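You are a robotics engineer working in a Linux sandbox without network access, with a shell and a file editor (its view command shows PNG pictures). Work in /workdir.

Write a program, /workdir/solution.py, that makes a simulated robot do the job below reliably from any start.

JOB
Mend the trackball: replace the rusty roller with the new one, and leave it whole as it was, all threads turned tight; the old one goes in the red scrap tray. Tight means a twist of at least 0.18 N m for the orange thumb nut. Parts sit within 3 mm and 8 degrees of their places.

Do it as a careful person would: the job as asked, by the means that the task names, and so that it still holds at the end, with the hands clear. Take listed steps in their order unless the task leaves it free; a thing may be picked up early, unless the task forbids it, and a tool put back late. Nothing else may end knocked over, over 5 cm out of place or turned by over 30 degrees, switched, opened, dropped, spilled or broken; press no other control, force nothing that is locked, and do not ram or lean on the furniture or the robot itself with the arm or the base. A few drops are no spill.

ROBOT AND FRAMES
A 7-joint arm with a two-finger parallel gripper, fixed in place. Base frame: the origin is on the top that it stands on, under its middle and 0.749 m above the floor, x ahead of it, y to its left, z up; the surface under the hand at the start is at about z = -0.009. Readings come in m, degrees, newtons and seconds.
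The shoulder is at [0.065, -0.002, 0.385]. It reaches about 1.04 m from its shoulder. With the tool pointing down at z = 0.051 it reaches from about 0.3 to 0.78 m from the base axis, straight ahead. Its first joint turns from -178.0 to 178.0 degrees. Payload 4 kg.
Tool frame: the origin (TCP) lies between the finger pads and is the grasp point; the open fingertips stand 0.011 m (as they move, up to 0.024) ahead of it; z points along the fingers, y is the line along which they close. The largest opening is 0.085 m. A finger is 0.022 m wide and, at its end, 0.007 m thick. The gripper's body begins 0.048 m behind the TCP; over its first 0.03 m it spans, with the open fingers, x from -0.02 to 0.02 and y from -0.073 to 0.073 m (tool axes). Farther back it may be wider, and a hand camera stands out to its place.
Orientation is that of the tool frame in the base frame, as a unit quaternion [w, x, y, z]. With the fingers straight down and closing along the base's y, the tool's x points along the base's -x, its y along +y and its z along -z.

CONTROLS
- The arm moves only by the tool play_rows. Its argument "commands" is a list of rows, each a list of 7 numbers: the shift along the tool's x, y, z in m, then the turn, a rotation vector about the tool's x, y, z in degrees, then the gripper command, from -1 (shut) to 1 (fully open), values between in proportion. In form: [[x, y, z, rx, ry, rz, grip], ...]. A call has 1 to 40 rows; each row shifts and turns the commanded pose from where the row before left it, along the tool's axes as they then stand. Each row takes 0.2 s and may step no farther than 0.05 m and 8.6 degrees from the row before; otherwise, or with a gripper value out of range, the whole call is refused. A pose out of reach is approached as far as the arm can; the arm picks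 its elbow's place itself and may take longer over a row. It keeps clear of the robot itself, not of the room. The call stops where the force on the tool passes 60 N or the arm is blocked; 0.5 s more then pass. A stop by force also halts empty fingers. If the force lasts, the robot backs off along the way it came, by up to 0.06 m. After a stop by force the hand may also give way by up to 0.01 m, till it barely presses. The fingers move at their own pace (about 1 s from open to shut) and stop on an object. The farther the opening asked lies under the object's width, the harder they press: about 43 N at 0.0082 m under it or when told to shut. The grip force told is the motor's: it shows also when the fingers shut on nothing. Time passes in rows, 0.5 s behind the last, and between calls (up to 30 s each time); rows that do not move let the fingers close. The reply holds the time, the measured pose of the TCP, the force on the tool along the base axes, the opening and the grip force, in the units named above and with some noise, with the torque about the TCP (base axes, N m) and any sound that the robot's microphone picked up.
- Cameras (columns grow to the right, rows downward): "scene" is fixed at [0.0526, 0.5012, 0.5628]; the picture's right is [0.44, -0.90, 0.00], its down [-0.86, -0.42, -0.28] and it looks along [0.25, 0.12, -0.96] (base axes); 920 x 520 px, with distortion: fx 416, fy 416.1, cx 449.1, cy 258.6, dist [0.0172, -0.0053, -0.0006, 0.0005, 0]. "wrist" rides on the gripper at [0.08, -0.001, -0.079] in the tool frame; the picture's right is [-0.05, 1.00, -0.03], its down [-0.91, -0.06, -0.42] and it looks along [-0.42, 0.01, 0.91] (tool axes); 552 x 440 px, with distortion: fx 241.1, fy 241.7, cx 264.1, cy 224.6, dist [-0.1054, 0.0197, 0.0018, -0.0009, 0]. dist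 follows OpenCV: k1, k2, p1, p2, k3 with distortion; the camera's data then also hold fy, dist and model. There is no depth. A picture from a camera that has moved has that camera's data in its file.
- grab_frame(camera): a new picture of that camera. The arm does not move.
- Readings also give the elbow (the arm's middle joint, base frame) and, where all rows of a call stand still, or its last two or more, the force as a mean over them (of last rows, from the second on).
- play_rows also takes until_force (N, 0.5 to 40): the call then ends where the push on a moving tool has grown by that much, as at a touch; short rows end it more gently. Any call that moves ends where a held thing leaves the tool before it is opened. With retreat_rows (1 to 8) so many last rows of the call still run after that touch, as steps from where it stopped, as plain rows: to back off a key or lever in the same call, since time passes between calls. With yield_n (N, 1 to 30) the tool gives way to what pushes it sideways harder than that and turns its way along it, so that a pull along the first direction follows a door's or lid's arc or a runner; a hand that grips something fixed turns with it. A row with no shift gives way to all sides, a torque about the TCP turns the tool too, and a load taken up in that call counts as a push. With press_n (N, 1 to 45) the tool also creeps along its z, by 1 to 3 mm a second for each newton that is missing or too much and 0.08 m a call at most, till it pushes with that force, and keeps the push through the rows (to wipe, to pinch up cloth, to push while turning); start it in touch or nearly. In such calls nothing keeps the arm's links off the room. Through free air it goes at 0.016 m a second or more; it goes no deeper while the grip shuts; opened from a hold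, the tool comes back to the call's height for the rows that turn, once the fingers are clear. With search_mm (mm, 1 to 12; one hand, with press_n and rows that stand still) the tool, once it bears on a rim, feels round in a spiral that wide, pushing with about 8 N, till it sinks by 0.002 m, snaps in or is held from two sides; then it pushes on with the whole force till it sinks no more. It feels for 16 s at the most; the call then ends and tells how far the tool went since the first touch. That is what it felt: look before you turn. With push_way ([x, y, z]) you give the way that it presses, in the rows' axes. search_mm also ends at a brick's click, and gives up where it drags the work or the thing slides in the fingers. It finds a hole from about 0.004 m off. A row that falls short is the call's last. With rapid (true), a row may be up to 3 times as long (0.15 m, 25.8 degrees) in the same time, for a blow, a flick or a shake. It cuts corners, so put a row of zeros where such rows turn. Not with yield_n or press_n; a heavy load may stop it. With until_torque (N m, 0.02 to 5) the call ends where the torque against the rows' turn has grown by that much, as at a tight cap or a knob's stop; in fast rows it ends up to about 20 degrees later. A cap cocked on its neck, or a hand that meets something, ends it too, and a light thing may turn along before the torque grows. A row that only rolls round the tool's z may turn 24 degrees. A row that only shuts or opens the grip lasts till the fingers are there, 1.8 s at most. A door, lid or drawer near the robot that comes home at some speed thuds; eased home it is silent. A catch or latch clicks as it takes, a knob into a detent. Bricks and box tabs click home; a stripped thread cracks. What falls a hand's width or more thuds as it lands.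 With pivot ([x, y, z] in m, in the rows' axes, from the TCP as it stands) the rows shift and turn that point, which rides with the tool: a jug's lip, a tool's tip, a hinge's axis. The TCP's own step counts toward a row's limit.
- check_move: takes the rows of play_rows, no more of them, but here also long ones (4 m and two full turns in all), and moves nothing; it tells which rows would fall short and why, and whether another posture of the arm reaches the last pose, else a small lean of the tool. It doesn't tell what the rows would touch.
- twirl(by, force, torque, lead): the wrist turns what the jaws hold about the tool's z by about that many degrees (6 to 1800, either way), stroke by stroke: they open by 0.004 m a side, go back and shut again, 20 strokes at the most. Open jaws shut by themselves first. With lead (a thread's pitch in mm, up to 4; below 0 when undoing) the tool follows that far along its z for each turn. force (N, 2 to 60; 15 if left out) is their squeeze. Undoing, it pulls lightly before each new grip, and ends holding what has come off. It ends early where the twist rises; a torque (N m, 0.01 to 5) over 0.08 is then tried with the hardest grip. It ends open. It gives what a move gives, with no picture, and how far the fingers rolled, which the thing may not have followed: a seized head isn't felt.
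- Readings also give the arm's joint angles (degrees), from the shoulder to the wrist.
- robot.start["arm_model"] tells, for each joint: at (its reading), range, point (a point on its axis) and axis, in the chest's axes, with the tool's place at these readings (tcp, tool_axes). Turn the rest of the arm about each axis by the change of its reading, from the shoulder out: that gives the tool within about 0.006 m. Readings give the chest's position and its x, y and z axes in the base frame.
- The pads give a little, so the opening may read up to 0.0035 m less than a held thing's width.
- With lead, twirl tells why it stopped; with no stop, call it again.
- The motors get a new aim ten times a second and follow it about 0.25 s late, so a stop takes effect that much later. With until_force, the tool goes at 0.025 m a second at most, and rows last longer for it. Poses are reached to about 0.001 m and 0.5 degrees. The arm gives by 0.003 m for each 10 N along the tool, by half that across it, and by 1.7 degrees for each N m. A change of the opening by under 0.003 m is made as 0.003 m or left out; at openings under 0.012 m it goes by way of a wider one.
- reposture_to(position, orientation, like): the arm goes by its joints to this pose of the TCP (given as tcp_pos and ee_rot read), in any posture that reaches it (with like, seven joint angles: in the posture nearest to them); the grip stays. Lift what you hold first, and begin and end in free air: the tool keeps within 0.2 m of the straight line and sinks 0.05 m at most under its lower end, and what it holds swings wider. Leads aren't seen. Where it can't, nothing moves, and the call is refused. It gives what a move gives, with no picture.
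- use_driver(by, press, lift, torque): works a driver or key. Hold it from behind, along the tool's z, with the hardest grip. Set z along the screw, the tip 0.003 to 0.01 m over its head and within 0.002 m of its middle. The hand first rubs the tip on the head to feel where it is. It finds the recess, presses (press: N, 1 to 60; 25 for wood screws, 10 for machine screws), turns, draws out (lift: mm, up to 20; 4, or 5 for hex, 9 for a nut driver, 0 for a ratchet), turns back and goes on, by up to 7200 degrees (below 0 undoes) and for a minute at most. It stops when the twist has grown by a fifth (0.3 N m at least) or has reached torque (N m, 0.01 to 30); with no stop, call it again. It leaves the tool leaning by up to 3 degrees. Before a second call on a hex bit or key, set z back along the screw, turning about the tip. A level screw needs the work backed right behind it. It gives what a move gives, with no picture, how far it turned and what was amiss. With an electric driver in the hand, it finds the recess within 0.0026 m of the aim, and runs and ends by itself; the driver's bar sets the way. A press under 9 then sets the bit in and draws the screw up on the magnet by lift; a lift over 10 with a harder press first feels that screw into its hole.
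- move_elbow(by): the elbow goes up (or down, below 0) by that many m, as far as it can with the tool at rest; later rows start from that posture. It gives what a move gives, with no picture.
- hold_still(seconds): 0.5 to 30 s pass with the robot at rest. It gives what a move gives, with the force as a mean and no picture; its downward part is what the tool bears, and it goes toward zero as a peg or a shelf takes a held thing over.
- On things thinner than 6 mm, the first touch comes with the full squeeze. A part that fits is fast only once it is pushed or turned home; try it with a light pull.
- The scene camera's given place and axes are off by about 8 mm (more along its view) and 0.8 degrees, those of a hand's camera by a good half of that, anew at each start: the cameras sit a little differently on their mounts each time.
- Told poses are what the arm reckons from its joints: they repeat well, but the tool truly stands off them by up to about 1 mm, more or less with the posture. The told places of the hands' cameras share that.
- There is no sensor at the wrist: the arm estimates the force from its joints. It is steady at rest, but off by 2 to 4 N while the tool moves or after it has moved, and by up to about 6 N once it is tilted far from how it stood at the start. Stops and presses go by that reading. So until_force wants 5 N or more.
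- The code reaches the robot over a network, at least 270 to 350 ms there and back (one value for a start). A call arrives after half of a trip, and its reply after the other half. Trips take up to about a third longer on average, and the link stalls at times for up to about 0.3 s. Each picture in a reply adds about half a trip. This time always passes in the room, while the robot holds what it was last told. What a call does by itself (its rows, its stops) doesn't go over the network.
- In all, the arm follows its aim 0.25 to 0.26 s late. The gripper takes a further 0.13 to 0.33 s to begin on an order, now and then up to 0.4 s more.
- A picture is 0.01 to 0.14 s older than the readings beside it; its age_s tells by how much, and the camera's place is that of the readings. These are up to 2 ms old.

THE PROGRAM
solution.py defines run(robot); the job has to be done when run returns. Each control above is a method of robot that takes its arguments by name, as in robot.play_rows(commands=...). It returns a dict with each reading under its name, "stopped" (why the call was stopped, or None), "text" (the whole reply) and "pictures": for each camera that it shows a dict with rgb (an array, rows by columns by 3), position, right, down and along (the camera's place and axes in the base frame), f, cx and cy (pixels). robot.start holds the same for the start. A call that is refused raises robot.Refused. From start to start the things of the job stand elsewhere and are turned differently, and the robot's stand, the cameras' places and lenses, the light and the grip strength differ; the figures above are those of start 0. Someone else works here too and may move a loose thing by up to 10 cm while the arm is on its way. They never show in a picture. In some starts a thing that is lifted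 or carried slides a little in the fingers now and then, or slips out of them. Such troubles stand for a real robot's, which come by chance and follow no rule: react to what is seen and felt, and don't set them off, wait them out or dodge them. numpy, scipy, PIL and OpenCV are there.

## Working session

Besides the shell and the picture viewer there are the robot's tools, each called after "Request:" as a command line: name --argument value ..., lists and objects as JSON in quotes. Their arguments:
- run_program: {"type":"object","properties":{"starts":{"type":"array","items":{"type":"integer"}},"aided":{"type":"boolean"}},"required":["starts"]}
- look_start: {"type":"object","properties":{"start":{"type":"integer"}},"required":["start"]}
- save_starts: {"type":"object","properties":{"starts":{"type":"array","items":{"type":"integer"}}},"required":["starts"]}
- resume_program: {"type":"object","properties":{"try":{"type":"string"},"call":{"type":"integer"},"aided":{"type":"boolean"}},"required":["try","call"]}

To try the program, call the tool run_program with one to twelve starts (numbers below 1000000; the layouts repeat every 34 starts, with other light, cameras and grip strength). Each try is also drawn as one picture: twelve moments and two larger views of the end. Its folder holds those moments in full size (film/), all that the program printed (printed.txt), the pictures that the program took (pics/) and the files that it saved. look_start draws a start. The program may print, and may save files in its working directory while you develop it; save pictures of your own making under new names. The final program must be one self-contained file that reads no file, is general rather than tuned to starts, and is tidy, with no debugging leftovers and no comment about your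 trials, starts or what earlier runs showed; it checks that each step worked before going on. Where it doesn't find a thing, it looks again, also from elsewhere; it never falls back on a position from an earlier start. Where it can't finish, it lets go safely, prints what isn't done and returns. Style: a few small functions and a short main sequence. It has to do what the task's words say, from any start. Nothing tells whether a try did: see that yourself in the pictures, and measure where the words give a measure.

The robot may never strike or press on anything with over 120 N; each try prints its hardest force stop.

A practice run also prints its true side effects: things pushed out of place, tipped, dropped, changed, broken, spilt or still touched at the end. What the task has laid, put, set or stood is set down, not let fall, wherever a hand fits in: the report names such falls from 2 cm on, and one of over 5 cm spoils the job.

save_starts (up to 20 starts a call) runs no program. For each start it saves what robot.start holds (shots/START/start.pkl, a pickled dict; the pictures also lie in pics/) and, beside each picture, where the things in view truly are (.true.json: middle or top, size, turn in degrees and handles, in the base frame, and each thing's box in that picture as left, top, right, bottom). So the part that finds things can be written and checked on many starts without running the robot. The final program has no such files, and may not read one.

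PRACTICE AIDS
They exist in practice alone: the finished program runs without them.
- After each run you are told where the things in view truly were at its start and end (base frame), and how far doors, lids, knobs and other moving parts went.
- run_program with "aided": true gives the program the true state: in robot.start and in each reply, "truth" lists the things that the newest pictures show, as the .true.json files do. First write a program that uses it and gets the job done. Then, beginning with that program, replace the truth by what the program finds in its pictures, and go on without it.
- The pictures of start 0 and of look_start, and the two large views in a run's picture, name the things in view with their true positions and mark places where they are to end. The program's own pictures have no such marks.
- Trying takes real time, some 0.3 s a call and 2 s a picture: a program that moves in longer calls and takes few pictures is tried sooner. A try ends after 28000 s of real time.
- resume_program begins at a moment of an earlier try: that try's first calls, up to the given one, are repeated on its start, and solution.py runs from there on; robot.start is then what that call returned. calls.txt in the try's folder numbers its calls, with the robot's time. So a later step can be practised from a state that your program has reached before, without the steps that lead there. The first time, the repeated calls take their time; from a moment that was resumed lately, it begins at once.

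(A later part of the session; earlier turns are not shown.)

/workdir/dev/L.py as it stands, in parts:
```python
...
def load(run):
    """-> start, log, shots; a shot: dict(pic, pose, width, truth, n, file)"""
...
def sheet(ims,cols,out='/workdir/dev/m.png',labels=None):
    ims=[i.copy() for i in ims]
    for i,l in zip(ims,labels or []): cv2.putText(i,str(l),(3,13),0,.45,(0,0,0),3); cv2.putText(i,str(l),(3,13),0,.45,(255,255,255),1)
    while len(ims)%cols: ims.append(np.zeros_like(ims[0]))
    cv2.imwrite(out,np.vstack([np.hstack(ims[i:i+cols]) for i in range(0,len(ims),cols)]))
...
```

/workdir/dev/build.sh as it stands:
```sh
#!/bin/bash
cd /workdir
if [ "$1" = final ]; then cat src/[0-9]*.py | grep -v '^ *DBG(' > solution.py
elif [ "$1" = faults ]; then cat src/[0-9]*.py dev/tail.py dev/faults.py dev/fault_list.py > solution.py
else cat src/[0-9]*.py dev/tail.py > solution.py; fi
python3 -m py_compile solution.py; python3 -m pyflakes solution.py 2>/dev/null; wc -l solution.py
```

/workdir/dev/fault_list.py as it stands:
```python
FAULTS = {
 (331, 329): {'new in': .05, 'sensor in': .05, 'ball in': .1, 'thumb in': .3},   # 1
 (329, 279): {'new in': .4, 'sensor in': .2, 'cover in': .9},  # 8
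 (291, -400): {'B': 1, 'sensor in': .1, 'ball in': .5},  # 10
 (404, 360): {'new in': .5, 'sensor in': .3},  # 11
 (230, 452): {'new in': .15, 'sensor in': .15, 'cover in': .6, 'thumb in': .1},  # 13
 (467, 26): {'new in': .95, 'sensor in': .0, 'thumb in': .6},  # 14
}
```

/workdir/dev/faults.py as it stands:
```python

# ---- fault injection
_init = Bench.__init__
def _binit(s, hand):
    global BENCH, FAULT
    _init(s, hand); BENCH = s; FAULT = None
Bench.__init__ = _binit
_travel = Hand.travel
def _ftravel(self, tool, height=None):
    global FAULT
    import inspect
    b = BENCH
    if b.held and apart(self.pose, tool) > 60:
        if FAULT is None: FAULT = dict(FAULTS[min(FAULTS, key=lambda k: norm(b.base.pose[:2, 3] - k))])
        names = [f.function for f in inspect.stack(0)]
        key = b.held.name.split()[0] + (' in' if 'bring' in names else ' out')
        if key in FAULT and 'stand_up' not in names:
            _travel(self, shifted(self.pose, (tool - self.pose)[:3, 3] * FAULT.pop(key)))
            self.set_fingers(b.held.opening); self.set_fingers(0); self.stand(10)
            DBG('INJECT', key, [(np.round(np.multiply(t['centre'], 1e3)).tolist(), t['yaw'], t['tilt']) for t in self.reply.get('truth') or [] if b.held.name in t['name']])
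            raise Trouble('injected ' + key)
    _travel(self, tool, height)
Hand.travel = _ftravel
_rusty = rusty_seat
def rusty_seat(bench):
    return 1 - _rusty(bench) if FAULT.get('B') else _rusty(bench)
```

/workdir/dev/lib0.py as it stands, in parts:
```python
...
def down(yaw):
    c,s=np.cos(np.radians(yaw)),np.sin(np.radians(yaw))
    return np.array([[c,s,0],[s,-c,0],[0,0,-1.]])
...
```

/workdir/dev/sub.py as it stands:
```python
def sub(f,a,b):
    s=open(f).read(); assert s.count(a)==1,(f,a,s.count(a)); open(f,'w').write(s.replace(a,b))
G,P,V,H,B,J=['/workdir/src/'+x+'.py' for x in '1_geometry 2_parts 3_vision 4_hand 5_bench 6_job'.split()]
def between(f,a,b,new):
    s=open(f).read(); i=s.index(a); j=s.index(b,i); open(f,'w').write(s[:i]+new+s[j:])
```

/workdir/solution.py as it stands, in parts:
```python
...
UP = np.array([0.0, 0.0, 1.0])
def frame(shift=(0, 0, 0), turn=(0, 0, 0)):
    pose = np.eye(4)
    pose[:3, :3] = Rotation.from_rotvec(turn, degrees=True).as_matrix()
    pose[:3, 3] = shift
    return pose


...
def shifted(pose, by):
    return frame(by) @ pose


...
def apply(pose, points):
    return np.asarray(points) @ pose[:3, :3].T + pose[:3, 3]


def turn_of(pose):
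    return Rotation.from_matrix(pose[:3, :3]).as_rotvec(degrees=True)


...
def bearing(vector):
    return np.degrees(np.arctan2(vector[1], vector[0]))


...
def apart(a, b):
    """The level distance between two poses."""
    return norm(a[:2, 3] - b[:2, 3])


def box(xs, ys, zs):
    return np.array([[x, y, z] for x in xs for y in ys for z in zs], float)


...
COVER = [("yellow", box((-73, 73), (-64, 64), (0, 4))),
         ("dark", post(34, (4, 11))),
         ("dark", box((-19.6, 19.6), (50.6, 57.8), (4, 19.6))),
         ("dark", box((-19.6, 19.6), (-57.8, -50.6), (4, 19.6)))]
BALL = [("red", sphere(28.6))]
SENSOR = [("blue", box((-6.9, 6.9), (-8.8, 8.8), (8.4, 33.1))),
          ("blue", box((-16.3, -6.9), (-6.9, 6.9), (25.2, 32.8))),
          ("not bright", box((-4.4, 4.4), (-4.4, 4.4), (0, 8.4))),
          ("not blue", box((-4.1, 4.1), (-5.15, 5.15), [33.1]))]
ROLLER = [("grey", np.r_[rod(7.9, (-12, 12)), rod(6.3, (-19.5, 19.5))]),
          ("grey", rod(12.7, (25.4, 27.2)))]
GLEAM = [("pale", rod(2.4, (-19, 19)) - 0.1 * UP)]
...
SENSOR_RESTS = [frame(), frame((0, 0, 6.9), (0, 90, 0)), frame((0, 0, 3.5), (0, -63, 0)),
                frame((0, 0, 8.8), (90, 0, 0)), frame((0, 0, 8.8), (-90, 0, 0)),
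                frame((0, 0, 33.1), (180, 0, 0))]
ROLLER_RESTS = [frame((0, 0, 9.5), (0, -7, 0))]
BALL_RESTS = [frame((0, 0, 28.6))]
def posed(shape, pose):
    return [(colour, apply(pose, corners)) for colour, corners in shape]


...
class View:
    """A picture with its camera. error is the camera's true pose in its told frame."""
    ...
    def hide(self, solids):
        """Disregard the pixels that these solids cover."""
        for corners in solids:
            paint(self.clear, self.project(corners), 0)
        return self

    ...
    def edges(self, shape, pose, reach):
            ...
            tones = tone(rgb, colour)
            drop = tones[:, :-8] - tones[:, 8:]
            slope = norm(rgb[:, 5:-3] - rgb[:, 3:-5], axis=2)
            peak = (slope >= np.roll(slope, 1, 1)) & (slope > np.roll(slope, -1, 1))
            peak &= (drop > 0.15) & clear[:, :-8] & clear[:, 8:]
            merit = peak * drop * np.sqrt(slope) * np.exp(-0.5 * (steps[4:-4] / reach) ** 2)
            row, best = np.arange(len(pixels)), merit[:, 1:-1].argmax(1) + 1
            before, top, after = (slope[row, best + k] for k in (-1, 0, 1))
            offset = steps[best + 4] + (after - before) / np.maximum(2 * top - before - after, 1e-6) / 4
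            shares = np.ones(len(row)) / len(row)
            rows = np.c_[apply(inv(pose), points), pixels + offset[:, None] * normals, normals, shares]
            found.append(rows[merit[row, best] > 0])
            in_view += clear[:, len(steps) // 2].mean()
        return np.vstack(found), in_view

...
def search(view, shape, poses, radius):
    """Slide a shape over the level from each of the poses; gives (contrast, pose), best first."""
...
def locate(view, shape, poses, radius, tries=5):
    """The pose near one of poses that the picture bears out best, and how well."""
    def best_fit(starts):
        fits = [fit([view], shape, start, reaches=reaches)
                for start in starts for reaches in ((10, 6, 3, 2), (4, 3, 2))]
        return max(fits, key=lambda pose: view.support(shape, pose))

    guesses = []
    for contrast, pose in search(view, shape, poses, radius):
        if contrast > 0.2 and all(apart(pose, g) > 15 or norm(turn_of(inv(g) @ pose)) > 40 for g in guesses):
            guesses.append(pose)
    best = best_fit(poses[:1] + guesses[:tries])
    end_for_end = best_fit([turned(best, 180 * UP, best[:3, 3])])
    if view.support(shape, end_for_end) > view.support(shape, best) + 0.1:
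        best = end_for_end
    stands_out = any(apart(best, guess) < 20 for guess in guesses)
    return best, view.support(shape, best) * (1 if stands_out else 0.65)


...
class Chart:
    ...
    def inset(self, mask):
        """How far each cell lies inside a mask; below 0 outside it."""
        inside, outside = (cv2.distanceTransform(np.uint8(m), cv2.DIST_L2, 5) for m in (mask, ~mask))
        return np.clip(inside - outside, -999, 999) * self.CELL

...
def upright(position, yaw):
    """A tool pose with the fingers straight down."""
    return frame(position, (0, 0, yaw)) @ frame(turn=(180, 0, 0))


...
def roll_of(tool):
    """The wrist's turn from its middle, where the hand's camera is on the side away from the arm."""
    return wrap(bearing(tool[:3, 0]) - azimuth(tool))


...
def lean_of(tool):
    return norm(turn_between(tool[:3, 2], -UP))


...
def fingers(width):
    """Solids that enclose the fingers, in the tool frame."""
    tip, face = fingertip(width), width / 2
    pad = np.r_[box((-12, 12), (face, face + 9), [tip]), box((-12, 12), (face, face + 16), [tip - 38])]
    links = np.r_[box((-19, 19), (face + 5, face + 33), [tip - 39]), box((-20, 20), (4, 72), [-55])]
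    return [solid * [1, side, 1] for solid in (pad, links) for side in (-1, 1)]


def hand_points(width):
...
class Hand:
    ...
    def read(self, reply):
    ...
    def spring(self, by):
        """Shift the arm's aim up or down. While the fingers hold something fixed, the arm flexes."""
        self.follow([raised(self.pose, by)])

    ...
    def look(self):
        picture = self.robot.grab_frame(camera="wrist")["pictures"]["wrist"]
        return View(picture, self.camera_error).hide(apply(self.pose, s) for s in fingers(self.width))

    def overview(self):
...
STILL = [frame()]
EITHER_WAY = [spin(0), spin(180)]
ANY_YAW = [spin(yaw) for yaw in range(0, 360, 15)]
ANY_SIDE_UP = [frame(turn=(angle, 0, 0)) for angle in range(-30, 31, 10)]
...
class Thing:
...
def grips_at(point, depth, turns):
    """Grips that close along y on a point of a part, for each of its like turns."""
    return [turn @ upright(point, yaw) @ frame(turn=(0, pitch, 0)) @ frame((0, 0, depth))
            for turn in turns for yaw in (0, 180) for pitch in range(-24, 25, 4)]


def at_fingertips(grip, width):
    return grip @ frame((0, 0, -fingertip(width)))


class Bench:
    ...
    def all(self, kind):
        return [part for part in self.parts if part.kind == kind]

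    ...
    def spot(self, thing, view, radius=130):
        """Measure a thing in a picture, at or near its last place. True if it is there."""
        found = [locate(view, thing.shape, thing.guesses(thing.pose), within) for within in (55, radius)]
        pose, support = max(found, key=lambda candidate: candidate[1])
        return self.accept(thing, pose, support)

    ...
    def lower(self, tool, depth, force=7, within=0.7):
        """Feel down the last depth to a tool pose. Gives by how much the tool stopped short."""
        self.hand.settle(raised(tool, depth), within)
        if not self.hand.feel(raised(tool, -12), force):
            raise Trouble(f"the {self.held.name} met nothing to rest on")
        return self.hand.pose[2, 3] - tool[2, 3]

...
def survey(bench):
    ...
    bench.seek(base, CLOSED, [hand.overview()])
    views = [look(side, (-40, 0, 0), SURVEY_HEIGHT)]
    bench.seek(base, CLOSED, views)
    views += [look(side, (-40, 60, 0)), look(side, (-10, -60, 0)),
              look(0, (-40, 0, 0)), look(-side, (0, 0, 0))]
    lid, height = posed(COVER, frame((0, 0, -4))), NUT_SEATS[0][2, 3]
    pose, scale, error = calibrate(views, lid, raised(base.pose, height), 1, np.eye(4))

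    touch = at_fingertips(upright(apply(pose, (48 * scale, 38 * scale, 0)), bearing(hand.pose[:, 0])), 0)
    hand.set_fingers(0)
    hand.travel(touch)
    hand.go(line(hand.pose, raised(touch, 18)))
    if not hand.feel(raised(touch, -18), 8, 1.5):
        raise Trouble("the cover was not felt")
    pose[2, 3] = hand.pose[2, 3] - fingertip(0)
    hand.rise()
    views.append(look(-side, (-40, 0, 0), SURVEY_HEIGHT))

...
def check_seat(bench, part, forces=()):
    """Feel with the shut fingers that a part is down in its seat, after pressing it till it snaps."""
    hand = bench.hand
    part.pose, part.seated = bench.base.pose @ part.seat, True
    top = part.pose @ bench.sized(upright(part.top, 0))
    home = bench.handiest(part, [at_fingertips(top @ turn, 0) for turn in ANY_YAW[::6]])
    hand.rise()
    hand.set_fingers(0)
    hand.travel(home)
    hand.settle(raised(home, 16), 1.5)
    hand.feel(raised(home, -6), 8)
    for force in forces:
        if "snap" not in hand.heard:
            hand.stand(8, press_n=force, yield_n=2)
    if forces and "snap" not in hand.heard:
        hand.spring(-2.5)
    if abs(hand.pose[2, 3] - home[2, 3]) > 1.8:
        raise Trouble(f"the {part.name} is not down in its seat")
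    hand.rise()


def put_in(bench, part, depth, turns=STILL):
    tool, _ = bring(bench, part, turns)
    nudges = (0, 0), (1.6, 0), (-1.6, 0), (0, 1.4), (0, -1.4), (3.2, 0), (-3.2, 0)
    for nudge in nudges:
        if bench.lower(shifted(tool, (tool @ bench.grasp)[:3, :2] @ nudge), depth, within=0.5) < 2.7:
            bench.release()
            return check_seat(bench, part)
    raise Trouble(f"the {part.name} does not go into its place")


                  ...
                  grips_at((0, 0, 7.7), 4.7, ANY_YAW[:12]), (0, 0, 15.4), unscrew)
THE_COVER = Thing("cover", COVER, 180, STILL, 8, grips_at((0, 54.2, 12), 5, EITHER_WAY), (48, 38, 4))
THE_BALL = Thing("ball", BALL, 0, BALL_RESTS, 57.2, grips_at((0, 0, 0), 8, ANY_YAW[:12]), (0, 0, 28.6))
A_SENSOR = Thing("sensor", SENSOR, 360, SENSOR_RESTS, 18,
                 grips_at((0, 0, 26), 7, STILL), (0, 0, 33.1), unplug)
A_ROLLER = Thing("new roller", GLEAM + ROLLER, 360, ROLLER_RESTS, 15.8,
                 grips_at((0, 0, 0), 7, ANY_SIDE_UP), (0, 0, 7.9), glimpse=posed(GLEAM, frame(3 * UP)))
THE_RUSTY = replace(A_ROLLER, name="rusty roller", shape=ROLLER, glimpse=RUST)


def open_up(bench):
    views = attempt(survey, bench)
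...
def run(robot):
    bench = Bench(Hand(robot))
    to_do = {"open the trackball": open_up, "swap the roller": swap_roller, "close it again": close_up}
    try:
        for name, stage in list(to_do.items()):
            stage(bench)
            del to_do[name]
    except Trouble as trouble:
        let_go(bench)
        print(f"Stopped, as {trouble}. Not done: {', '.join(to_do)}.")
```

```bash
cd /workdir && cp -r src dev/src_030 && python3 - <<'EOF'
exec(open('dev/sub.py').read())
sub(V,'''            offset = steps[best + 4] + (after - before) / np.maximum(2 * top - before - after, 1e-6) / 4
            shares = np.ones(len(row)) / len(row)
            rows = np.c_[apply(inv(pose), points), pixels + offset[:, None] * normals, normals, shares]
''','''            between = (after - before) / np.maximum(2 * top - before - after, 1e-6) / 4
            ends = pixels + (steps[best + 4] + between)[:, None] * normals
            rows = np.c_[apply(inv(pose), points), ends, normals, np.ones(len(row)) / len(row)]
''')
sub(V,'''    guesses = []
    for contrast, pose in search(view, shape, poses, radius):
        if contrast > 0.2 and all(apart(pose, g) > 15 or norm(turn_of(inv(g) @ pose)) > 40 for g in guesses):
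''','''    def differ(a, b):
        return apart(a, b) > 15 or norm(turn_of(inv(a) @ b)) > 40

    guesses = []
    for contrast, pose in search(view, shape, poses, radius):
        if contrast > 0.2 and all(differ(guess, pose) for guess in guesses):
''')
sub(V,'''        inside, outside = (cv2.distanceTransform(np.uint8(m), cv2.DIST_L2, 5) for m in (mask, ~mask))
''','''        inside = cv2.distanceTransform(np.uint8(mask), cv2.DIST_L2, 5)
        outside = cv2.distanceTransform(np.uint8(~mask), cv2.DIST_L2, 5)
''')
sub(H,'''"""The wrist's turn from its middle, where the hand's camera is on the side away from the arm."""''','''"""The wrist's turn from its middle, where the camera is on the side away from the arm."""''')
sub(H,'''    pad = np.r_[box((-12, 12), (face, face + 9), [tip]), box((-12, 12), (face, face + 16), [tip - 38])]
    links = np.r_[box((-19, 19), (face + 5, face + 33), [tip - 39]), box((-20, 20), (4, 72), [-55])]
''','''    pad = np.r_[box((-12, 12), (face, face + 9), [tip]),
                box((-12, 12), (face, face + 16), [tip - 38])]
    links = np.r_[box((-19, 19), (face + 5, face + 33), [tip - 39]),
                  box((-20, 20), (4, 72), [-55])]
''')
sub(H,'''"""Shift the arm's aim up or down. While the fingers hold something fixed, the arm flexes."""''','''"""Shift the arm's aim up or down. If the fingers hold something fixed, the arm flexes."""''')
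sub(H,'''        return View(picture, self.camera_error).hide(apply(self.pose, s) for s in fingers(self.width))
''','''        in_the_way = [apply(self.pose, solid) for solid in fingers(self.width)]
        return View(picture, self.camera_error).hide(in_the_way)
''')
sub(B,'''        found = [locate(view, thing.shape, thing.guesses(thing.pose), within) for within in (55, radius)]
''','''        guesses = thing.guesses(thing.pose)
        found = [locate(view, thing.shape, guesses, within) for within in (55, radius)]
''')
sub(J,'''    touch = at_fingertips(upright(apply(pose, (48 * scale, 38 * scale, 0)), bearing(hand.pose[:, 0])), 0)
''','''    bare_spot = apply(pose, (48 * scale, 38 * scale, 0))
    touch = at_fingertips(upright(bare_spot, bearing(hand.pose[:, 0])), 0)
''')
sub(J,'''"""Feel with the shut fingers that a part is down in its seat, after pressing it till it snaps."""''','''"""Feel with shut fingers that a part is down in its seat; with forces, press till it snaps."""''')
sub(J,'''        if bench.lower(shifted(tool, (tool @ bench.grasp)[:3, :2] @ nudge), depth, within=0.5) < 2.7:
''','''        nudged = shifted(tool, (tool @ bench.grasp)[:3, :2] @ nudge)
        if bench.lower(nudged, depth, within=0.5) < 2.7:
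''')
between(J,'THE_COVER = ','THE_RUSTY','''THE_COVER = Thing("cover", COVER, 180, STILL, 8,
                  grips_at((0, 54.2, 12), 5, EITHER_WAY), (48, 38, 4))
THE_BALL = Thing("ball", BALL, 0, BALL_RESTS, 57.2,
                 grips_at((0, 0, 0), 8, ANY_YAW[:12]), (0, 0, 28.6))
A_SENSOR = Thing("sensor", SENSOR, 360, SENSOR_RESTS, 18,
                 grips_at((0, 0, 26), 7, STILL), (0, 0, 33.1), unplug)
A_ROLLER = Thing("new roller", GLEAM + ROLLER, 360, ROLLER_RESTS, 15.8,
                 grips_at((0, 0, 0), 7, ANY_SIDE_UP), (0, 0, 7.9),
                 glimpse=posed(GLEAM, frame(3 * UP)))
''')
sub(J,'''{"open the trackball": open_up, "swap the roller": swap_roller, "close it again": close_up}''','''{"open the trackball": open_up,
             "swap the roller": swap_roller,
             "close the trackball": close_up}''')
EOF
dev/build.sh final; awk 'length>100' solution.py; grep -c DBG solution.py; cat runs/029_start1047/printed.txt | head -40; head -5 runs/029_start1047/calls.txt
```

```text
1418 solution.py
            return np.dot(np.power(hits, 0.2), (60, 20, 4)) + lean_of(tool) + (roll_of(tool) / 90) ** 2
0
put_in, try 1: the new roller does not go into its place
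calls 695 real 1820 cpu 32
1 0.2 s grab_frame
2 4.7 s play_rows
3 5.0 s grab_frame
4 9.1 s play_rows
5 9.5 s grab_frame
```

```bash
cd /workdir && python3 - <<'EOF'
exec(open('dev/sub.py').read())
sub(B,'''            return np.dot(np.power(hits, 0.2), (60, 20, 4)) + lean_of(tool) + (roll_of(tool) / 90) ** 2
''','''            cramp = np.dot(np.power(hits, 0.2), (60, 20, 4))
            return cramp + lean_of(tool) + (roll_of(tool) / 90) ** 2
''')
EOF
dev/build.sh final; awk 'length>100' solution.py
```

```text
1419 solution.py
```

Request:
run_program --starts '[2040,2041,2042,2043,2044,2046,2047,2048]'

```text
start 2040: the program ran to its end; ended at 1494 s after 620 calls; force stops 0; side effects: none; picture: runs/030_start2040/film.png
truly, at the start (base frame, m): trackball base middle [0.123, 0.592, 0.03], turned 120.0 degrees; new roller middle [0.247, 0.204, 0.012], turned 89.0 degrees; red ball middle [0.123, 0.592, 0.047], turned 120.0 degrees; trackball cover middle [0.123, 0.592, 0.062], turned 120.0 degrees; orange thumb nut middle [0.154, 0.54, 0.064], turned 120.0 degrees; orange thumb nut middle [0.092, 0.645, 0.064], turned 120.0 degrees; scrap top [0.125, 0.804, -0.005], turned 117.0 degrees; trackball leaflet middle [-0.131, 0.516, 0.123], turned 91.0 degrees; spares tray middle [0.205, 0.2, 0.002], turned 89.0 degrees; red scrap tray middle [0.125, 0.804, 0.005], turned 117.0 degrees
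truly, at the end (base frame, m): trackball base middle [0.123, 0.594, 0.03], turned 120.0 degrees; new roller middle [0.147, 0.614, 0.024], turned 120.0 degrees; steel roller middle [0.135, 0.565, 0.024], turned -150.0 degrees; red ball middle [0.123, 0.594, 0.047], turned 135.0 degrees; trackball cover middle [0.123, 0.595, 0.062], turned 120.0 degrees; orange thumb nut middle [0.153, 0.541, 0.064], turned 94.0 degrees; orange thumb nut middle [0.092, 0.647, 0.064], turned 96.0 degrees; rusty roller middle [0.128, 0.803, 0.005], turned 25.0 degrees; scrap top [0.125, 0.804, -0.005], turned 117.0 degrees; trackball leaflet middle [-0.131, 0.516, 0.123], turned 91.0 degrees; red scrap tray middle [0.125, 0.804, 0.005], turned 117.0 degrees; spares tray middle [0.205, 0.2, 0.002], turned 89.0 degrees; red lead plug middle [-0.168, 0.773, -0.003], turned 127.0 degrees; red lead plug middle [-0.194, 0.786, -0.003], turned 87.0 degrees
take_off, try 1: a move ended early (stopped in row 20: the held thing left the tool; the commanded pose is now the measured one)
take_off, try 2: a move ended early (stopped in row 3: the arm was blocked (upper arm on something outside); the commanded pose is now the measured one)

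start 2041: the program ran to its end; ended at 1429 s after 634 calls; force stops 0; side effects: none; picture: runs/030_start2041/film.png
truly, at the start (base frame, m): trackball base middle [0.331, 0.329, 0.031], turned 129.0 degrees; new roller middle [0.251, 0.146, 0.014], turned 82.0 degrees; red ball middle [0.331, 0.329, 0.047], turned 129.0 degrees; trackball cover middle [0.331, 0.329, 0.062], turned 129.0 degrees; orange thumb nut middle [0.368, 0.284, 0.063], turned 129.0 degrees; orange thumb nut middle [0.295, 0.373, 0.063], turned 129.0 degrees; scrap top [0.382, 0.697, -0.002], turned 54.0 degrees; spares tray middle [0.211, 0.147, 0.005], turned 82.0 degrees
truly, at the end (base frame, m): trackball base middle [0.331, 0.33, 0.031], turned 129.0 degrees; steel roller middle [0.346, 0.305, 0.026], turned -141.0 degrees; idler roller middle [0.302, 0.333, 0.026], turned 84.0 degrees; red ball middle [0.331, 0.33, 0.047], turned 129.0 degrees; trackball cover middle [0.33, 0.33, 0.062], turned 128.0 degrees; orange thumb nut middle [0.367, 0.285, 0.063], turned 117.0 degrees; orange thumb nut middle [0.295, 0.375, 0.063], turned 109.0 degrees; rusty roller middle [0.35, 0.714, 0.008], turned 171.0 degrees; scrap top [0.382, 0.697, -0.002], turned 54.0 degrees; spares tray middle [0.211, 0.147, 0.005], turned 82.0 degrees; trackball leaflet middle [-0.012, 0.487, 0.127], turned 75.0 degrees; red scrap tray middle [0.382, 0.697, 0.009], turned 54.0 degrees

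start 2042: the program ran to its end; ended at 1255 s after 575 calls; force stops 0; side effects: none; picture: runs/030_start2042/film.png
truly, at the start (base frame, m): trackball base middle [0.081, -0.465, 0.036], turned 133.0 degrees; new roller middle [0.189, -0.787, 0.019], turned 87.0 degrees; red ball middle [0.081, -0.465, 0.052], turned 133.0 degrees; trackball cover middle [0.081, -0.465, 0.066], turned 133.0 degrees; orange thumb nut middle [0.119, -0.506, 0.067], turned 133.0 degrees; orange thumb nut middle [0.042, -0.423, 0.067], turned 133.0 degrees; rusty roller middle [0.099, -0.442, 0.031], turned 133.0 degrees; scrap top [0.046, -0.213, 0.004], turned 135.0 degrees; red scrap tray middle [0.046, -0.213, 0.015], turned 135.0 degrees
truly, at the end (base frame, m): trackball base middle [0.08, -0.461, 0.036], turned 133.0 degrees; red ball middle [0.08, -0.461, 0.052], turned 134.0 degrees; trackball cover middle [0.081, -0.462, 0.066], turned 133.0 degrees; orange thumb nut middle [0.118, -0.503, 0.067], turned -88.0 degrees; orange thumb nut middle [0.041, -0.42, 0.067], turned 144.0 degrees; rusty roller middle [0.051, -0.234, 0.013], turned 101.0 degrees; scrap top [0.046, -0.213, 0.004], turned 135.0 degrees; trackball leaflet middle [-0.16, -0.557, 0.132], turned 104.0 degrees; spares tray middle [0.15, -0.788, 0.01], turned 87.0 degrees; red scrap tray middle [0.046, -0.213, 0.015], turned 135.0 degrees

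start 2043: the program ran to its end; ended at 1268 s after 579 calls; force stops 0; side effects: none; picture: runs/030_start2043/film.png
truly, at the start (base frame, m): trackball base middle [0.306, 0.47, 0.032], turned 107.0 degrees; new roller middle [0.234, 0.148, 0.015], turned 67.0 degrees; red ball middle [0.306, 0.47, 0.048], turned 107.0 degrees; trackball cover middle [0.306, 0.47, 0.062], turned 107.0 degrees; orange thumb nut middle [0.323, 0.416, 0.063], turned 107.0 degrees; orange thumb nut middle [0.29, 0.523, 0.063], turned 107.0 degrees; scrap top [0.312, 0.681, 0.0], turned 58.0 degrees; trackball leaflet middle [-0.017, 0.502, 0.129], turned 76.0 degrees
truly, at the end (base frame, m): trackball base middle [0.306, 0.469, 0.032], turned 105.0 degrees; new roller middle [0.332, 0.48, 0.027], turned 105.0 degrees; steel roller middle [0.309, 0.44, 0.027], turned -165.0 degrees; red ball middle [0.306, 0.469, 0.048], turned 102.0 degrees; trackball cover middle [0.306, 0.469, 0.062], turned 106.0 degrees; orange thumb nut middle [0.32, 0.415, 0.063], turned 141.0 degrees; orange thumb nut middle [0.291, 0.522, 0.063], turned -47.0 degrees; red scrap tray middle [0.312, 0.681, 0.01], turned 58.0 degrees; spares tray middle [0.197, 0.16, 0.007], turned 67.0 degrees; trackball leaflet middle [-0.017, 0.502, 0.129], turned 76.0 degrees

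start 2044: the program ran to its end; ended at 1263 s after 559 calls; force stops 0; side effects: none; picture: runs/030_start2044/film.png
truly, at the start (base frame, m): trackball base middle [0.548, 0.241, 0.031], turned -167.0 degrees; new roller middle [0.757, 0.38, 0.013], turned 168.0 degrees; red ball middle [0.548, 0.24, 0.047], turned -167.0 degrees; trackball cover middle [0.548, 0.241, 0.062], turned -167.0 degrees; orange thumb nut middle [0.605, 0.254, 0.063], turned -167.0 degrees; orange thumb nut middle [0.491, 0.227, 0.063], turned -167.0 degrees; scrap top [0.173, 0.204, -0.003], turned -141.0 degrees; trackball leaflet middle [0.542, -0.038, 0.126], turned -171.0 degrees; red lead plug middle [0.283, -0.149, -0.001], turned -168.0 degrees; orange lead plug middle [0.259, -0.18, -0.001], turned 164.0 degrees; red patch lead middle [0.332, -0.283, -0.005]; orange lead plug middle [0.244, -0.187, -0.001], turned 172.0 degrees
truly, at the end (base frame, m): trackball base middle [0.548, 0.242, 0.031], turned -167.0 degrees; red ball middle [0.548, 0.242, 0.047], turned 179.0 degrees; trackball cover middle [0.549, 0.243, 0.062], turned -167.0 degrees; orange thumb nut middle [0.606, 0.255, 0.063], turned -90.0 degrees; orange thumb nut middle [0.491, 0.23, 0.063], turned 84.0 degrees; rusty roller middle [0.176, 0.228, 0.007], turned -141.0 degrees; scrap top [0.173, 0.204, -0.003], turned -141.0 degrees; spares tray middle [0.752, 0.34, 0.004], turned 168.0 degrees; trackball leaflet middle [0.542, -0.038, 0.126], turned -171.0 degrees

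start 2046: the program ran to its end; ended at 1241 s after 542 calls; force stops 0; side effects: none; picture: runs/030_start2046/film.png
truly, at the start (base frame, m): trackball base middle [0.156, -0.571, 0.031], turned 117.0 degrees; new roller middle [0.176, -0.756, 0.013], turned 107.0 degrees; red ball middle [0.156, -0.571, 0.048], turned 117.0 degrees; trackball cover middle [0.156, -0.571, 0.062], turned 117.0 degrees; orange thumb nut middle [0.183, -0.623, 0.064], turned 117.0 degrees; orange thumb nut middle [0.129, -0.518, 0.064], turned 117.0 degrees; scrap top [0.026, -0.262, -0.003], turned 104.0 degrees; trackball leaflet middle [-0.195, -0.599, 0.125], turned 104.0 degrees; red scrap tray middle [0.026, -0.262, 0.007], turned 104.0 degrees; spares tray middle [0.138, -0.772, 0.004], turned 107.0 degrees
truly, at the end (base frame, m): trackball base middle [0.158, -0.572, 0.031], turned 117.0 degrees; red ball middle [0.158, -0.572, 0.048], turned 106.0 degrees; trackball cover middle [0.158, -0.573, 0.062], turned 117.0 degrees; orange thumb nut middle [0.185, -0.625, 0.064], turned 145.0 degrees; orange thumb nut middle [0.131, -0.519, 0.064], turned 154.0 degrees; rusty roller middle [0.026, -0.259, 0.007], turned 74.0 degrees; scrap top [0.026, -0.262, -0.003], turned 104.0 degrees; spares tray middle [0.139, -0.772, 0.004], turned 107.0 degrees; trackball leaflet middle [-0.195, -0.599, 0.125], turned 104.0 degrees; red scrap tray middle [0.026, -0.262, 0.007], turned 104.0 degrees

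start 2047: the program ran to its end; ended at 1493 s after 643 calls; force stops 0; side effects: none; picture: runs/030_start2047/film.png
truly, at the start (base frame, m): trackball base middle [0.255, 0.552, 0.031], turned -177.0 degrees; new roller middle [0.43, 0.738, 0.014], turned -126.0 degrees; red ball middle [0.255, 0.552, 0.047], turned -177.0 degrees; trackball cover middle [0.255, 0.552, 0.061], turned -177.0 degrees; orange thumb nut middle [0.311, 0.555, 0.063], turned -177.0 degrees; orange thumb nut middle [0.198, 0.549, 0.063], turned -177.0 degrees; scrap top [0.063, 0.249, -0.002], turned -156.0 degrees; trackball leaflet middle [0.464, 0.295, 0.127], turned -131.0 degrees; red lead plug middle [0.313, 0.1, 0.001], turned -94.0 degrees
truly, at the end (base frame, m): trackball base middle [0.253, 0.552, 0.031], turned -176.0 degrees; red ball middle [0.253, 0.552, 0.047], turned -176.0 degrees; trackball cover middle [0.254, 0.553, 0.061], turned -176.0 degrees; orange thumb nut middle [0.31, 0.556, 0.063], turned 85.0 degrees; orange thumb nut middle [0.196, 0.548, 0.063], turned 117.0 degrees; rusty roller middle [0.076, 0.276, 0.008], turned -96.0 degrees; scrap top [0.063, 0.249, -0.002], turned -156.0 degrees; spares tray middle [0.463, 0.718, 0.005], turned -126.0 degrees; trackball leaflet middle [0.464, 0.295, 0.127], turned -131.0 degrees; red scrap tray middle [0.063, 0.249, 0.008], turned -156.0 degrees

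start 2048: the program ran to its end; ended at 1326 s after 591 calls; force stops 0; side effects: none; picture: runs/030_start2048/film.png
truly, at the start (base frame, m): trackball base middle [0.329, 0.279, 0.032], turned 31.0 degrees; new roller middle [0.208, 0.123, 0.014], turned 49.0 degrees; steel roller middle [0.302, 0.268, 0.027], turned 121.0 degrees; red ball middle [0.329, 0.279, 0.048], turned 31.0 degrees; trackball cover middle [0.329, 0.279, 0.063], turned 31.0 degrees; orange thumb nut middle [0.279, 0.25, 0.064], turned 31.0 degrees; orange thumb nut middle [0.38, 0.309, 0.064], turned 31.0 degrees; scrap top [0.573, 0.557, -0.001], turned 31.0 degrees; spares tray middle [0.175, 0.146, 0.006], turned 49.0 degrees; red scrap tray middle [0.573, 0.557, 0.009], turned 31.0 degrees
truly, at the end (base frame, m): trackball base middle [0.33, 0.281, 0.032], turned 29.0 degrees; red ball middle [0.33, 0.281, 0.048], turned 36.0 degrees; trackball cover middle [0.33, 0.281, 0.063], turned 29.0 degrees; orange thumb nut middle [0.279, 0.252, 0.064], turned 18.0 degrees; orange thumb nut middle [0.381, 0.309, 0.064], turned -171.0 degrees; rusty roller middle [0.553, 0.567, 0.009], turned 87.0 degrees; scrap top [0.573, 0.557, -0.001], turned 31.0 degrees; spares tray middle [0.175, 0.147, 0.006], turned 49.0 degrees; red scrap tray middle [0.573, 0.557, 0.009], turned 31.0 degrees; trackball leaflet middle [0.104, 0.529, 0.127], turned 53.0 degrees
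take_off, try 1: a move ended early (stopped in row 22: the held thing left the tool; the commanded pose is now the measured one)
take_off, try 2: the fingers missed the thumb nut
```

View /workdir/runs/030_start2040/film.png

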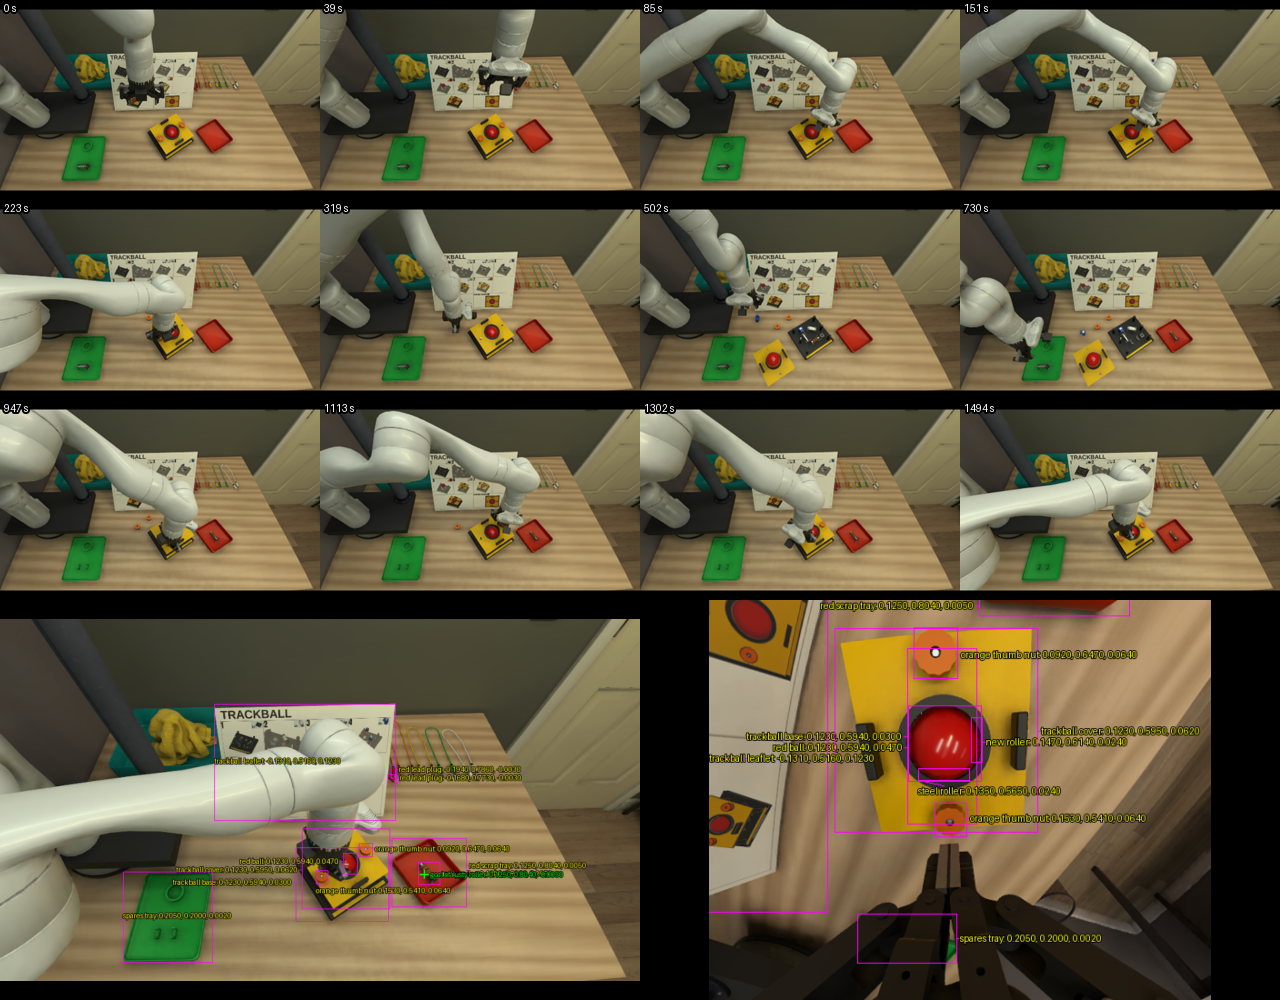

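```bash
cd /workdir; ls runs/030_start2040/pics runs/030_start2040/film | tr '\n' ' '; grep -n grab runs/030_start2040/calls.txt | awk '{printf "%s %s; ", $1,$2}'; echo; grep -l 'arm was blocked' runs/*/log.txt runs/*/printed.txt; grep -h 'blocked' runs/*/log.txt | cut -c1-330 | head -20
```

```text
runs/030_start2040/film: 00_0s.png 01_39s.png 02_85s.png 03_151s.png 04_223s.png 05_319s.png 06_502s.png 07_730s.png 08_947s.png 09_1113s.png 10_1302s.png 11_1494s.png  runs/030_start2040/pics: 000_scene.json 000_scene.png 000_wrist.json 000_wrist.png 001_scene.json 001_scene.png 003_wrist.json 003_wrist.png 006_wrist.json 006_wrist.png 008_wrist.json 008_wrist.png 011_wrist.json 011_wrist.png 013_wrist.json 013_wrist.png 022_wrist.json 022_wrist.png 027_wrist.json 027_wrist.png 069_wrist.json 069_wrist.png 079_wrist.json 079_wrist.png 117_wrist.json 117_wrist.png 126_wrist.json 126_wrist.png 134_wrist.json 134_wrist.png 142_wrist.json 142_wrist.png 145_wrist.json 145_wrist.png 153_wrist.json 153_wrist.png 155_wrist.json 155_wrist.png 163_wrist.json 163_wrist.png 166_wrist.json 166_wrist.png 176_wrist.json 176_wrist.png 178_wrist.json 178_wrist.png 184_wrist.json 184_wrist.png 186_wrist.json 186_wrist.png 189_wrist.json 189_wrist.png 196_wrist.json 196_wrist.png 205_wrist.json 205_wrist.png 213_wrist.json 213_wrist.png 221_wrist.json 221_wrist.png 223_wrist.json 223_wrist.png 226_wrist.json 226_wrist.png 228_wrist.json 228_wrist.png 236_wrist.json 236_wrist.png 244_wrist.json 244_wrist.png 252_wrist.json 252_wrist.png 254_wrist.json 254_wrist.png 260_wrist.json 260_wrist.png 264_wrist.json 264_wrist.png 266_wrist.json 266_wrist.png 274_wrist.json 274_wrist.png 276_wrist.json 276_wrist.png 295_wrist.json 295_wrist.png 304_wrist.json 304_wrist.png 306_wrist.json 306_wrist.png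 323_wrist.json 323_wrist.png 331_wrist.json 331_wrist.png 333_wrist.json 333_wrist.png 348_wrist.json 348_wrist.png 356_wrist.json 356_wrist.png 358_wrist.json 358_wrist.png 372_wrist.json 372_wrist.png 379_wrist.json 379_wrist.png 381_wrist.json 381_wrist.png 518_wrist.json 518_wrist.png 526_wrist.json 526_wrist.png 534_wrist.json 534_wrist.png 536_wrist.json 536_wrist.png 671_wrist.json 671_wrist.png 1:1 0.2; 3:3 4.2; 5:5 8.4; 7:7 11.3; 9:9 15.8; 11:11 20.3; 18:18 35.8; 21:21 44.7; 51:51 168.9; 59:59 189.5; 89:89 308.4; 97:97 327.6; 104:104 344.1; 111:111 361.9; 114:114 367.1; 121:121 383.0; 123:123 386.9; 130:130 403.5; 133:133 409.6; 142:142 430.1; 144:144 437.4; 149:149 450.4; 151:151 463.9; 153:153 470.1; 159:159 518.9; 167:167 538.6; 174:174 563.8; 182:182 585.1; 184:184 592.1; 186:186 608.6; 188:188 614.8; 195:195 664.0; 203:203 683.3; 210:210 702.4; 212:212 705.4; 218:218 720.4; 221:221 730.1; 223:223 733.5; 231:231 753.0; 233:233 756.0; 251:251 796.5; 259:259 815.9; 261:261 819.3; 277:277 854.8; 285:285 872.7; 287:287 876.0; 301:301 906.5; 309:309 926.9; 311:311 930.0; 324:324 959.5; 331:331 976.6; 333:333 980.0; 466:466 1209.4; 474:474 1227.9; 481:481 1246.0; 483:483 1249.2; 615:615 1480.6; 
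runs/020_start135/log.txt
runs/020_start340/log.txt
runs/020_start658/log.txt
runs/022_start8/log.txt
runs/020_start135/printed.txt
runs/020_start658/printed.txt
runs/022_start8/printed.txt
runs/030_start2040/printed.txt
2 t2 play<travel<hover<survey 12  [36.9, 449.2, 314.4] F [1.5, -0.4, 0.1] T 0.05 w85.2 j [89, 24, -6, 93, 3, 62, 85] stops so far: 1 stopped in row 2: the arm was blocked (arm near the robot's body); the commanded pose is n
  # 2 TROUBLE a move ended early (stopped in row 2: the arm was blocked (arm near the robot's body); the commanded pose is now the measured one) 
215 t536 play<press_home<plug_in<attempt 8 {'press_n': 45, 'yield_n': 2} [129.2, 643.5, 72.8] F [-0.33, -3.95, 43.2] T 0.12 w0.0 j [84, 65, 1, 59, -2, 54, -52] stops so far: 1 stopped in row 8: the arm was blocked; the commanded pose is now the measured one
680 t1642 play<lift_out<bring<screw_on 5  [248.7, 682.9, 117.9] F [0.0, -1.0, -10.5] T -0.02 w22.8 j [63, 81, -61, 31, 60, 83, -12] stops so far: 1 stopped in row 5: the arm was blocked (hand on something outside); the commanded pose is n
  # 680 TROUBLE a move ended early (stopped in row 5: the arm was blocked (hand on something outside); the commanded pose is now the measured one) 
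305 t880 play<travel<_ftravel<inspect 18  [250.7, -10.9, 215.2] F [-1.0, -3.2, -0.8] T -0.05 w60.1 j [113, -52, 82, 142, 51, 66, -4] the upper arm leant on something, up to 36 N hardest press of base, trunk or arm so far: 32 N stops so far: 1 stopped in row 13: the arm was blocked (upper arm on something outside); the commanded 
  # 305 TROUBLE a move ended early (stopped in row 13: the arm was blocked (upper arm on something outside); the commanded pose is now the measured one) 
306 t882 play<travel<_ftravel<wide_views 16  [258.7, 3.8, 304.4] F [-0.6, -2.4, 0.3] T -0.05 w60.1 j [110, -48, 70, 129, 34, 80, 6] the forearm leant on something, up to 43 N hardest press of base, trunk or arm so far: 48 N stops so far: 2 stopped in row 4: the arm was blocked; the commanded pose is now the measured one
  # 306 TROUBLE a move ended early (stopped in row 4: the arm was blocked; the commanded pose is now the measured one) 
337 t964 play<travel<_ftravel<inspect 38  [290.0, -34.7, 330.5] F [0.2, -1.4, -0.7] T -0.01 w60.1 j [116, -66, 54, 123, 42, 103, -58] the forearm leant on something, up to 65 N hardest press of base, trunk or arm so far: 65 N stops so far: 3 stopped in row 26: the arm was blocked (forearm on something outside); the commanded pos
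  # 337 TROUBLE a move ended early (stopped in row 26: the arm was blocked (forearm on something outside); the commanded pose is now the measured one) 
```

```bash
cd /workdir && python3 - <<'EOF'
import json,glob,numpy as np
for n in (166,176,178,184,186,189,196,205,213,221,223,226,228):
    j=json.load(open(f'runs/030_start2040/pics/{n}_wrist.json')); print(n,np.round(np.multiply(j['position'],1000)),np.round(j['along'],2))
EOF
sed -n 133,192p runs/030_start2040/calls.txt | awk '{printf "%s %s %s; ", $1,$2,substr($4,1,1)}'; echo; grep -h 'leant\|hardest press' runs/02[3-9]*/log.txt | cut -c1-250 | head; sed -n '/^30[0-7] /p' runs/022_start8/log.txt | cut -c1-200
```

```text
166 [ 91. 716. 218.] [ 0.19 -0.34 -0.92]
176 [ 84. 567. 407.] [ 0.38 -0.06 -0.92]
178 [156. 548. 406.] [-0.39  0.05 -0.92]
184 [ 67. 406. 406.] [ 0.38 -0.05 -0.92]
186 [-24. 340. 218.] [ 0.38 -0.09 -0.92]
189 [ 99. 341. 217.] [-0.38 -0.11 -0.92]
196 [ 43. 388. 217.] [ 0.38 -0.11 -0.92]
205 [114. 445. 217.] [-0.06 -0.38 -0.92]
213 [136. 339. 246.] [-0.43  0.42 -0.8 ]
221 [116. 445. 217.] [-0.06 -0.39 -0.92]
223 [ 65. 407. 406.] [ 0.39 -0.06 -0.92]
226 [ 41. 395. 217.] [ 0.36 -0.15 -0.92]
228 [163. 374. 217.] [-0.39 -0.05 -0.92]
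133 409.6 g; 134 413.4 p; 135 416.9 p; 136 418.1 p; 137 420.0 p; 138 421.6 p; 139 423.1 p; 140 424.9 p; 141 429.7 p; 142 430.1 g; 143 437.0 p; 144 437.4 g; 145 442.6 p; 146 444.3 p; 147 445.9 p; 148 450.1 p; 149 450.4 g; 150 463.6 p; 151 463.9 g; 152 469.7 p; 153 470.1 g; 154 502.5 p; 155 507.3 p; 156 509.3 p; 157 511.2 p; 158 518.5 p; 159 518.9 g; 160 523.8 p; 161 528.2 p; 162 529.6 p; 163 531.1 p; 164 532.8 p; 165 534.5 p; 166 538.4 p; 167 538.6 g; 168 546.3 p; 169 551.2 p; 170 552.5 p; 171 554.8 p; 172 556.6 p; 173 563.5 p; 174 563.8 g; 175 568.9 p; 176 573.7 p; 177 575.1 p; 178 576.9 p; 179 578.5 p; 180 580.1 p; 181 584.8 p; 182 585.1 g; 183 591.8 p; 184 592.1 g; 185 608.2 p; 186 608.6 g; 187 614.4 p; 188 614.8 g; 189 650.7 p; 190 655.2 p; 191 657.0 p; 192 658.6 p; 
300 look<look_for<wide_views<hunt<find<reach_for {'camera': 'wrist'}
301 t869 play<travel<_ftravel<inspect 34  [264.6, 247.6, 214.6] F [-1.4, -1.4, 0.5] T -0.14 w60.1 j [176, -55, 91, 127, 61, 69, 11] out of reach, approached as far as the arm can: row 32 (row 32: join
302 look<look_for<inspect<hunt<find<reach_for {'camera': 'wrist'}
303 t872 play<travel<_ftravel<inspect 25  [263.2, 249.0, 215.3] F [-0.2, -1.3, 0.3] T -0.2 w60.1 j [175, -50, 95, 127, 59, 63, -4] out of reach, approached as far as the arm can: row 4 (row 4: joint 1
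304 look<look_for<inspect<hunt<find<reach_for {'camera': 'wrist'}
305 t880 play<travel<_ftravel<inspect 18  [250.7, -10.9, 215.2] F [-1.0, -3.2, -0.8] T -0.05 w60.1 j [113, -52, 82, 142, 51, 66, -4] the upper arm leant on something, up to 36 N hardest press of base,
306 t882 play<travel<_ftravel<wide_views 16  [258.7, 3.8, 304.4] F [-0.6, -2.4, 0.3] T -0.05 w60.1 j [110, -48, 70, 129, 34, 80, 6] the forearm leant on something, up to 43 N hardest press of base, tr
307 t886 play<travel<_ftravel<wide_views 14  [387.5, 233.4, 329.8] F [-0.53, -2.73, -0.06] T -0.01 w60.1 j [164, -53, 83, 102, 52, 88, 43] hardest press of base, trunk or arm so far: 48 N stops so far
```

View /workdir/runs/030_start2040/film/06_502s.png

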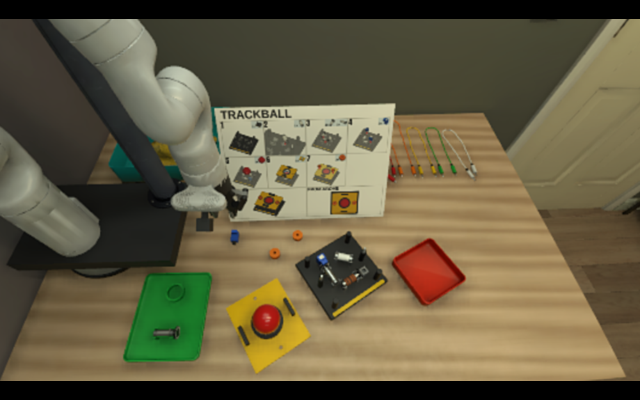

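```bash
cd /workdir && python3 - <<'EOF'
exec(open('dev/L.py').read())
ims=[cv2.imread(f'runs/030_start2040/pics/{n}_wrist.png') for n in (184,189,205,228)]
sheet(ims,2,labels=[184,189,205,228])
st,log=pickle.load(open('runs/029_start1047/log.pkl','rb')); print(st['arm_model']); print(log[1][2].keys())
EOF
```

```text
{'at': [70.15, 22.27, -7.33, 98.12, 3.2, 59.82, 101.46], 'range': [[-175.0, 175.0], [-126.0, 126.0], [-175.0, 175.0], [2.0, 145.0], [-175.0, 175.0], [-117.0, 117.0], [-175.0, 175.0]], 'point': [[0.06, 0.0, -0.1283], [0.0651, -0.0018, 0.0], [0.0981, 0.071, 0.1947], [0.119, 0.1474, 0.3897], [0.1485, 0.3255, 0.2852], [0.1665, 0.4152, 0.2319], [0.1663, 0.4152, 0.0645]], 'axis': [[0.0, 0.0, 1.0], [-0.9406, 0.3395, 0.0], [-0.1287, -0.3565, -0.9254], [-0.973, 0.2256, 0.0484], [-0.1715, -0.8472, 0.5029], [-0.9801, 0.1984, 0.0001], [0.0001, 0.0002, 1.0]], 'slides': [False, False, False, False, False, False, False], 'tcp': [0.1663, 0.4152, -0.0776], 'tool_axes': [[-1.0, -0.0003, 0.0001], [-0.0003, 1.0, -0.0002], [-0.0001, -0.0002, -1.0]]}
dict_keys(['stopped', 'text', 't', 'tcp_pos', 'ee_rot', 'wrist_force', 'mean force', 'wrist_torque', 'gripper_width', 'grasp_force', 'joint angles', 'elbow', "joints allow a turn about the tool's z of", 'chest position', 'chest axes', 'truth', 'pictures'])
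```

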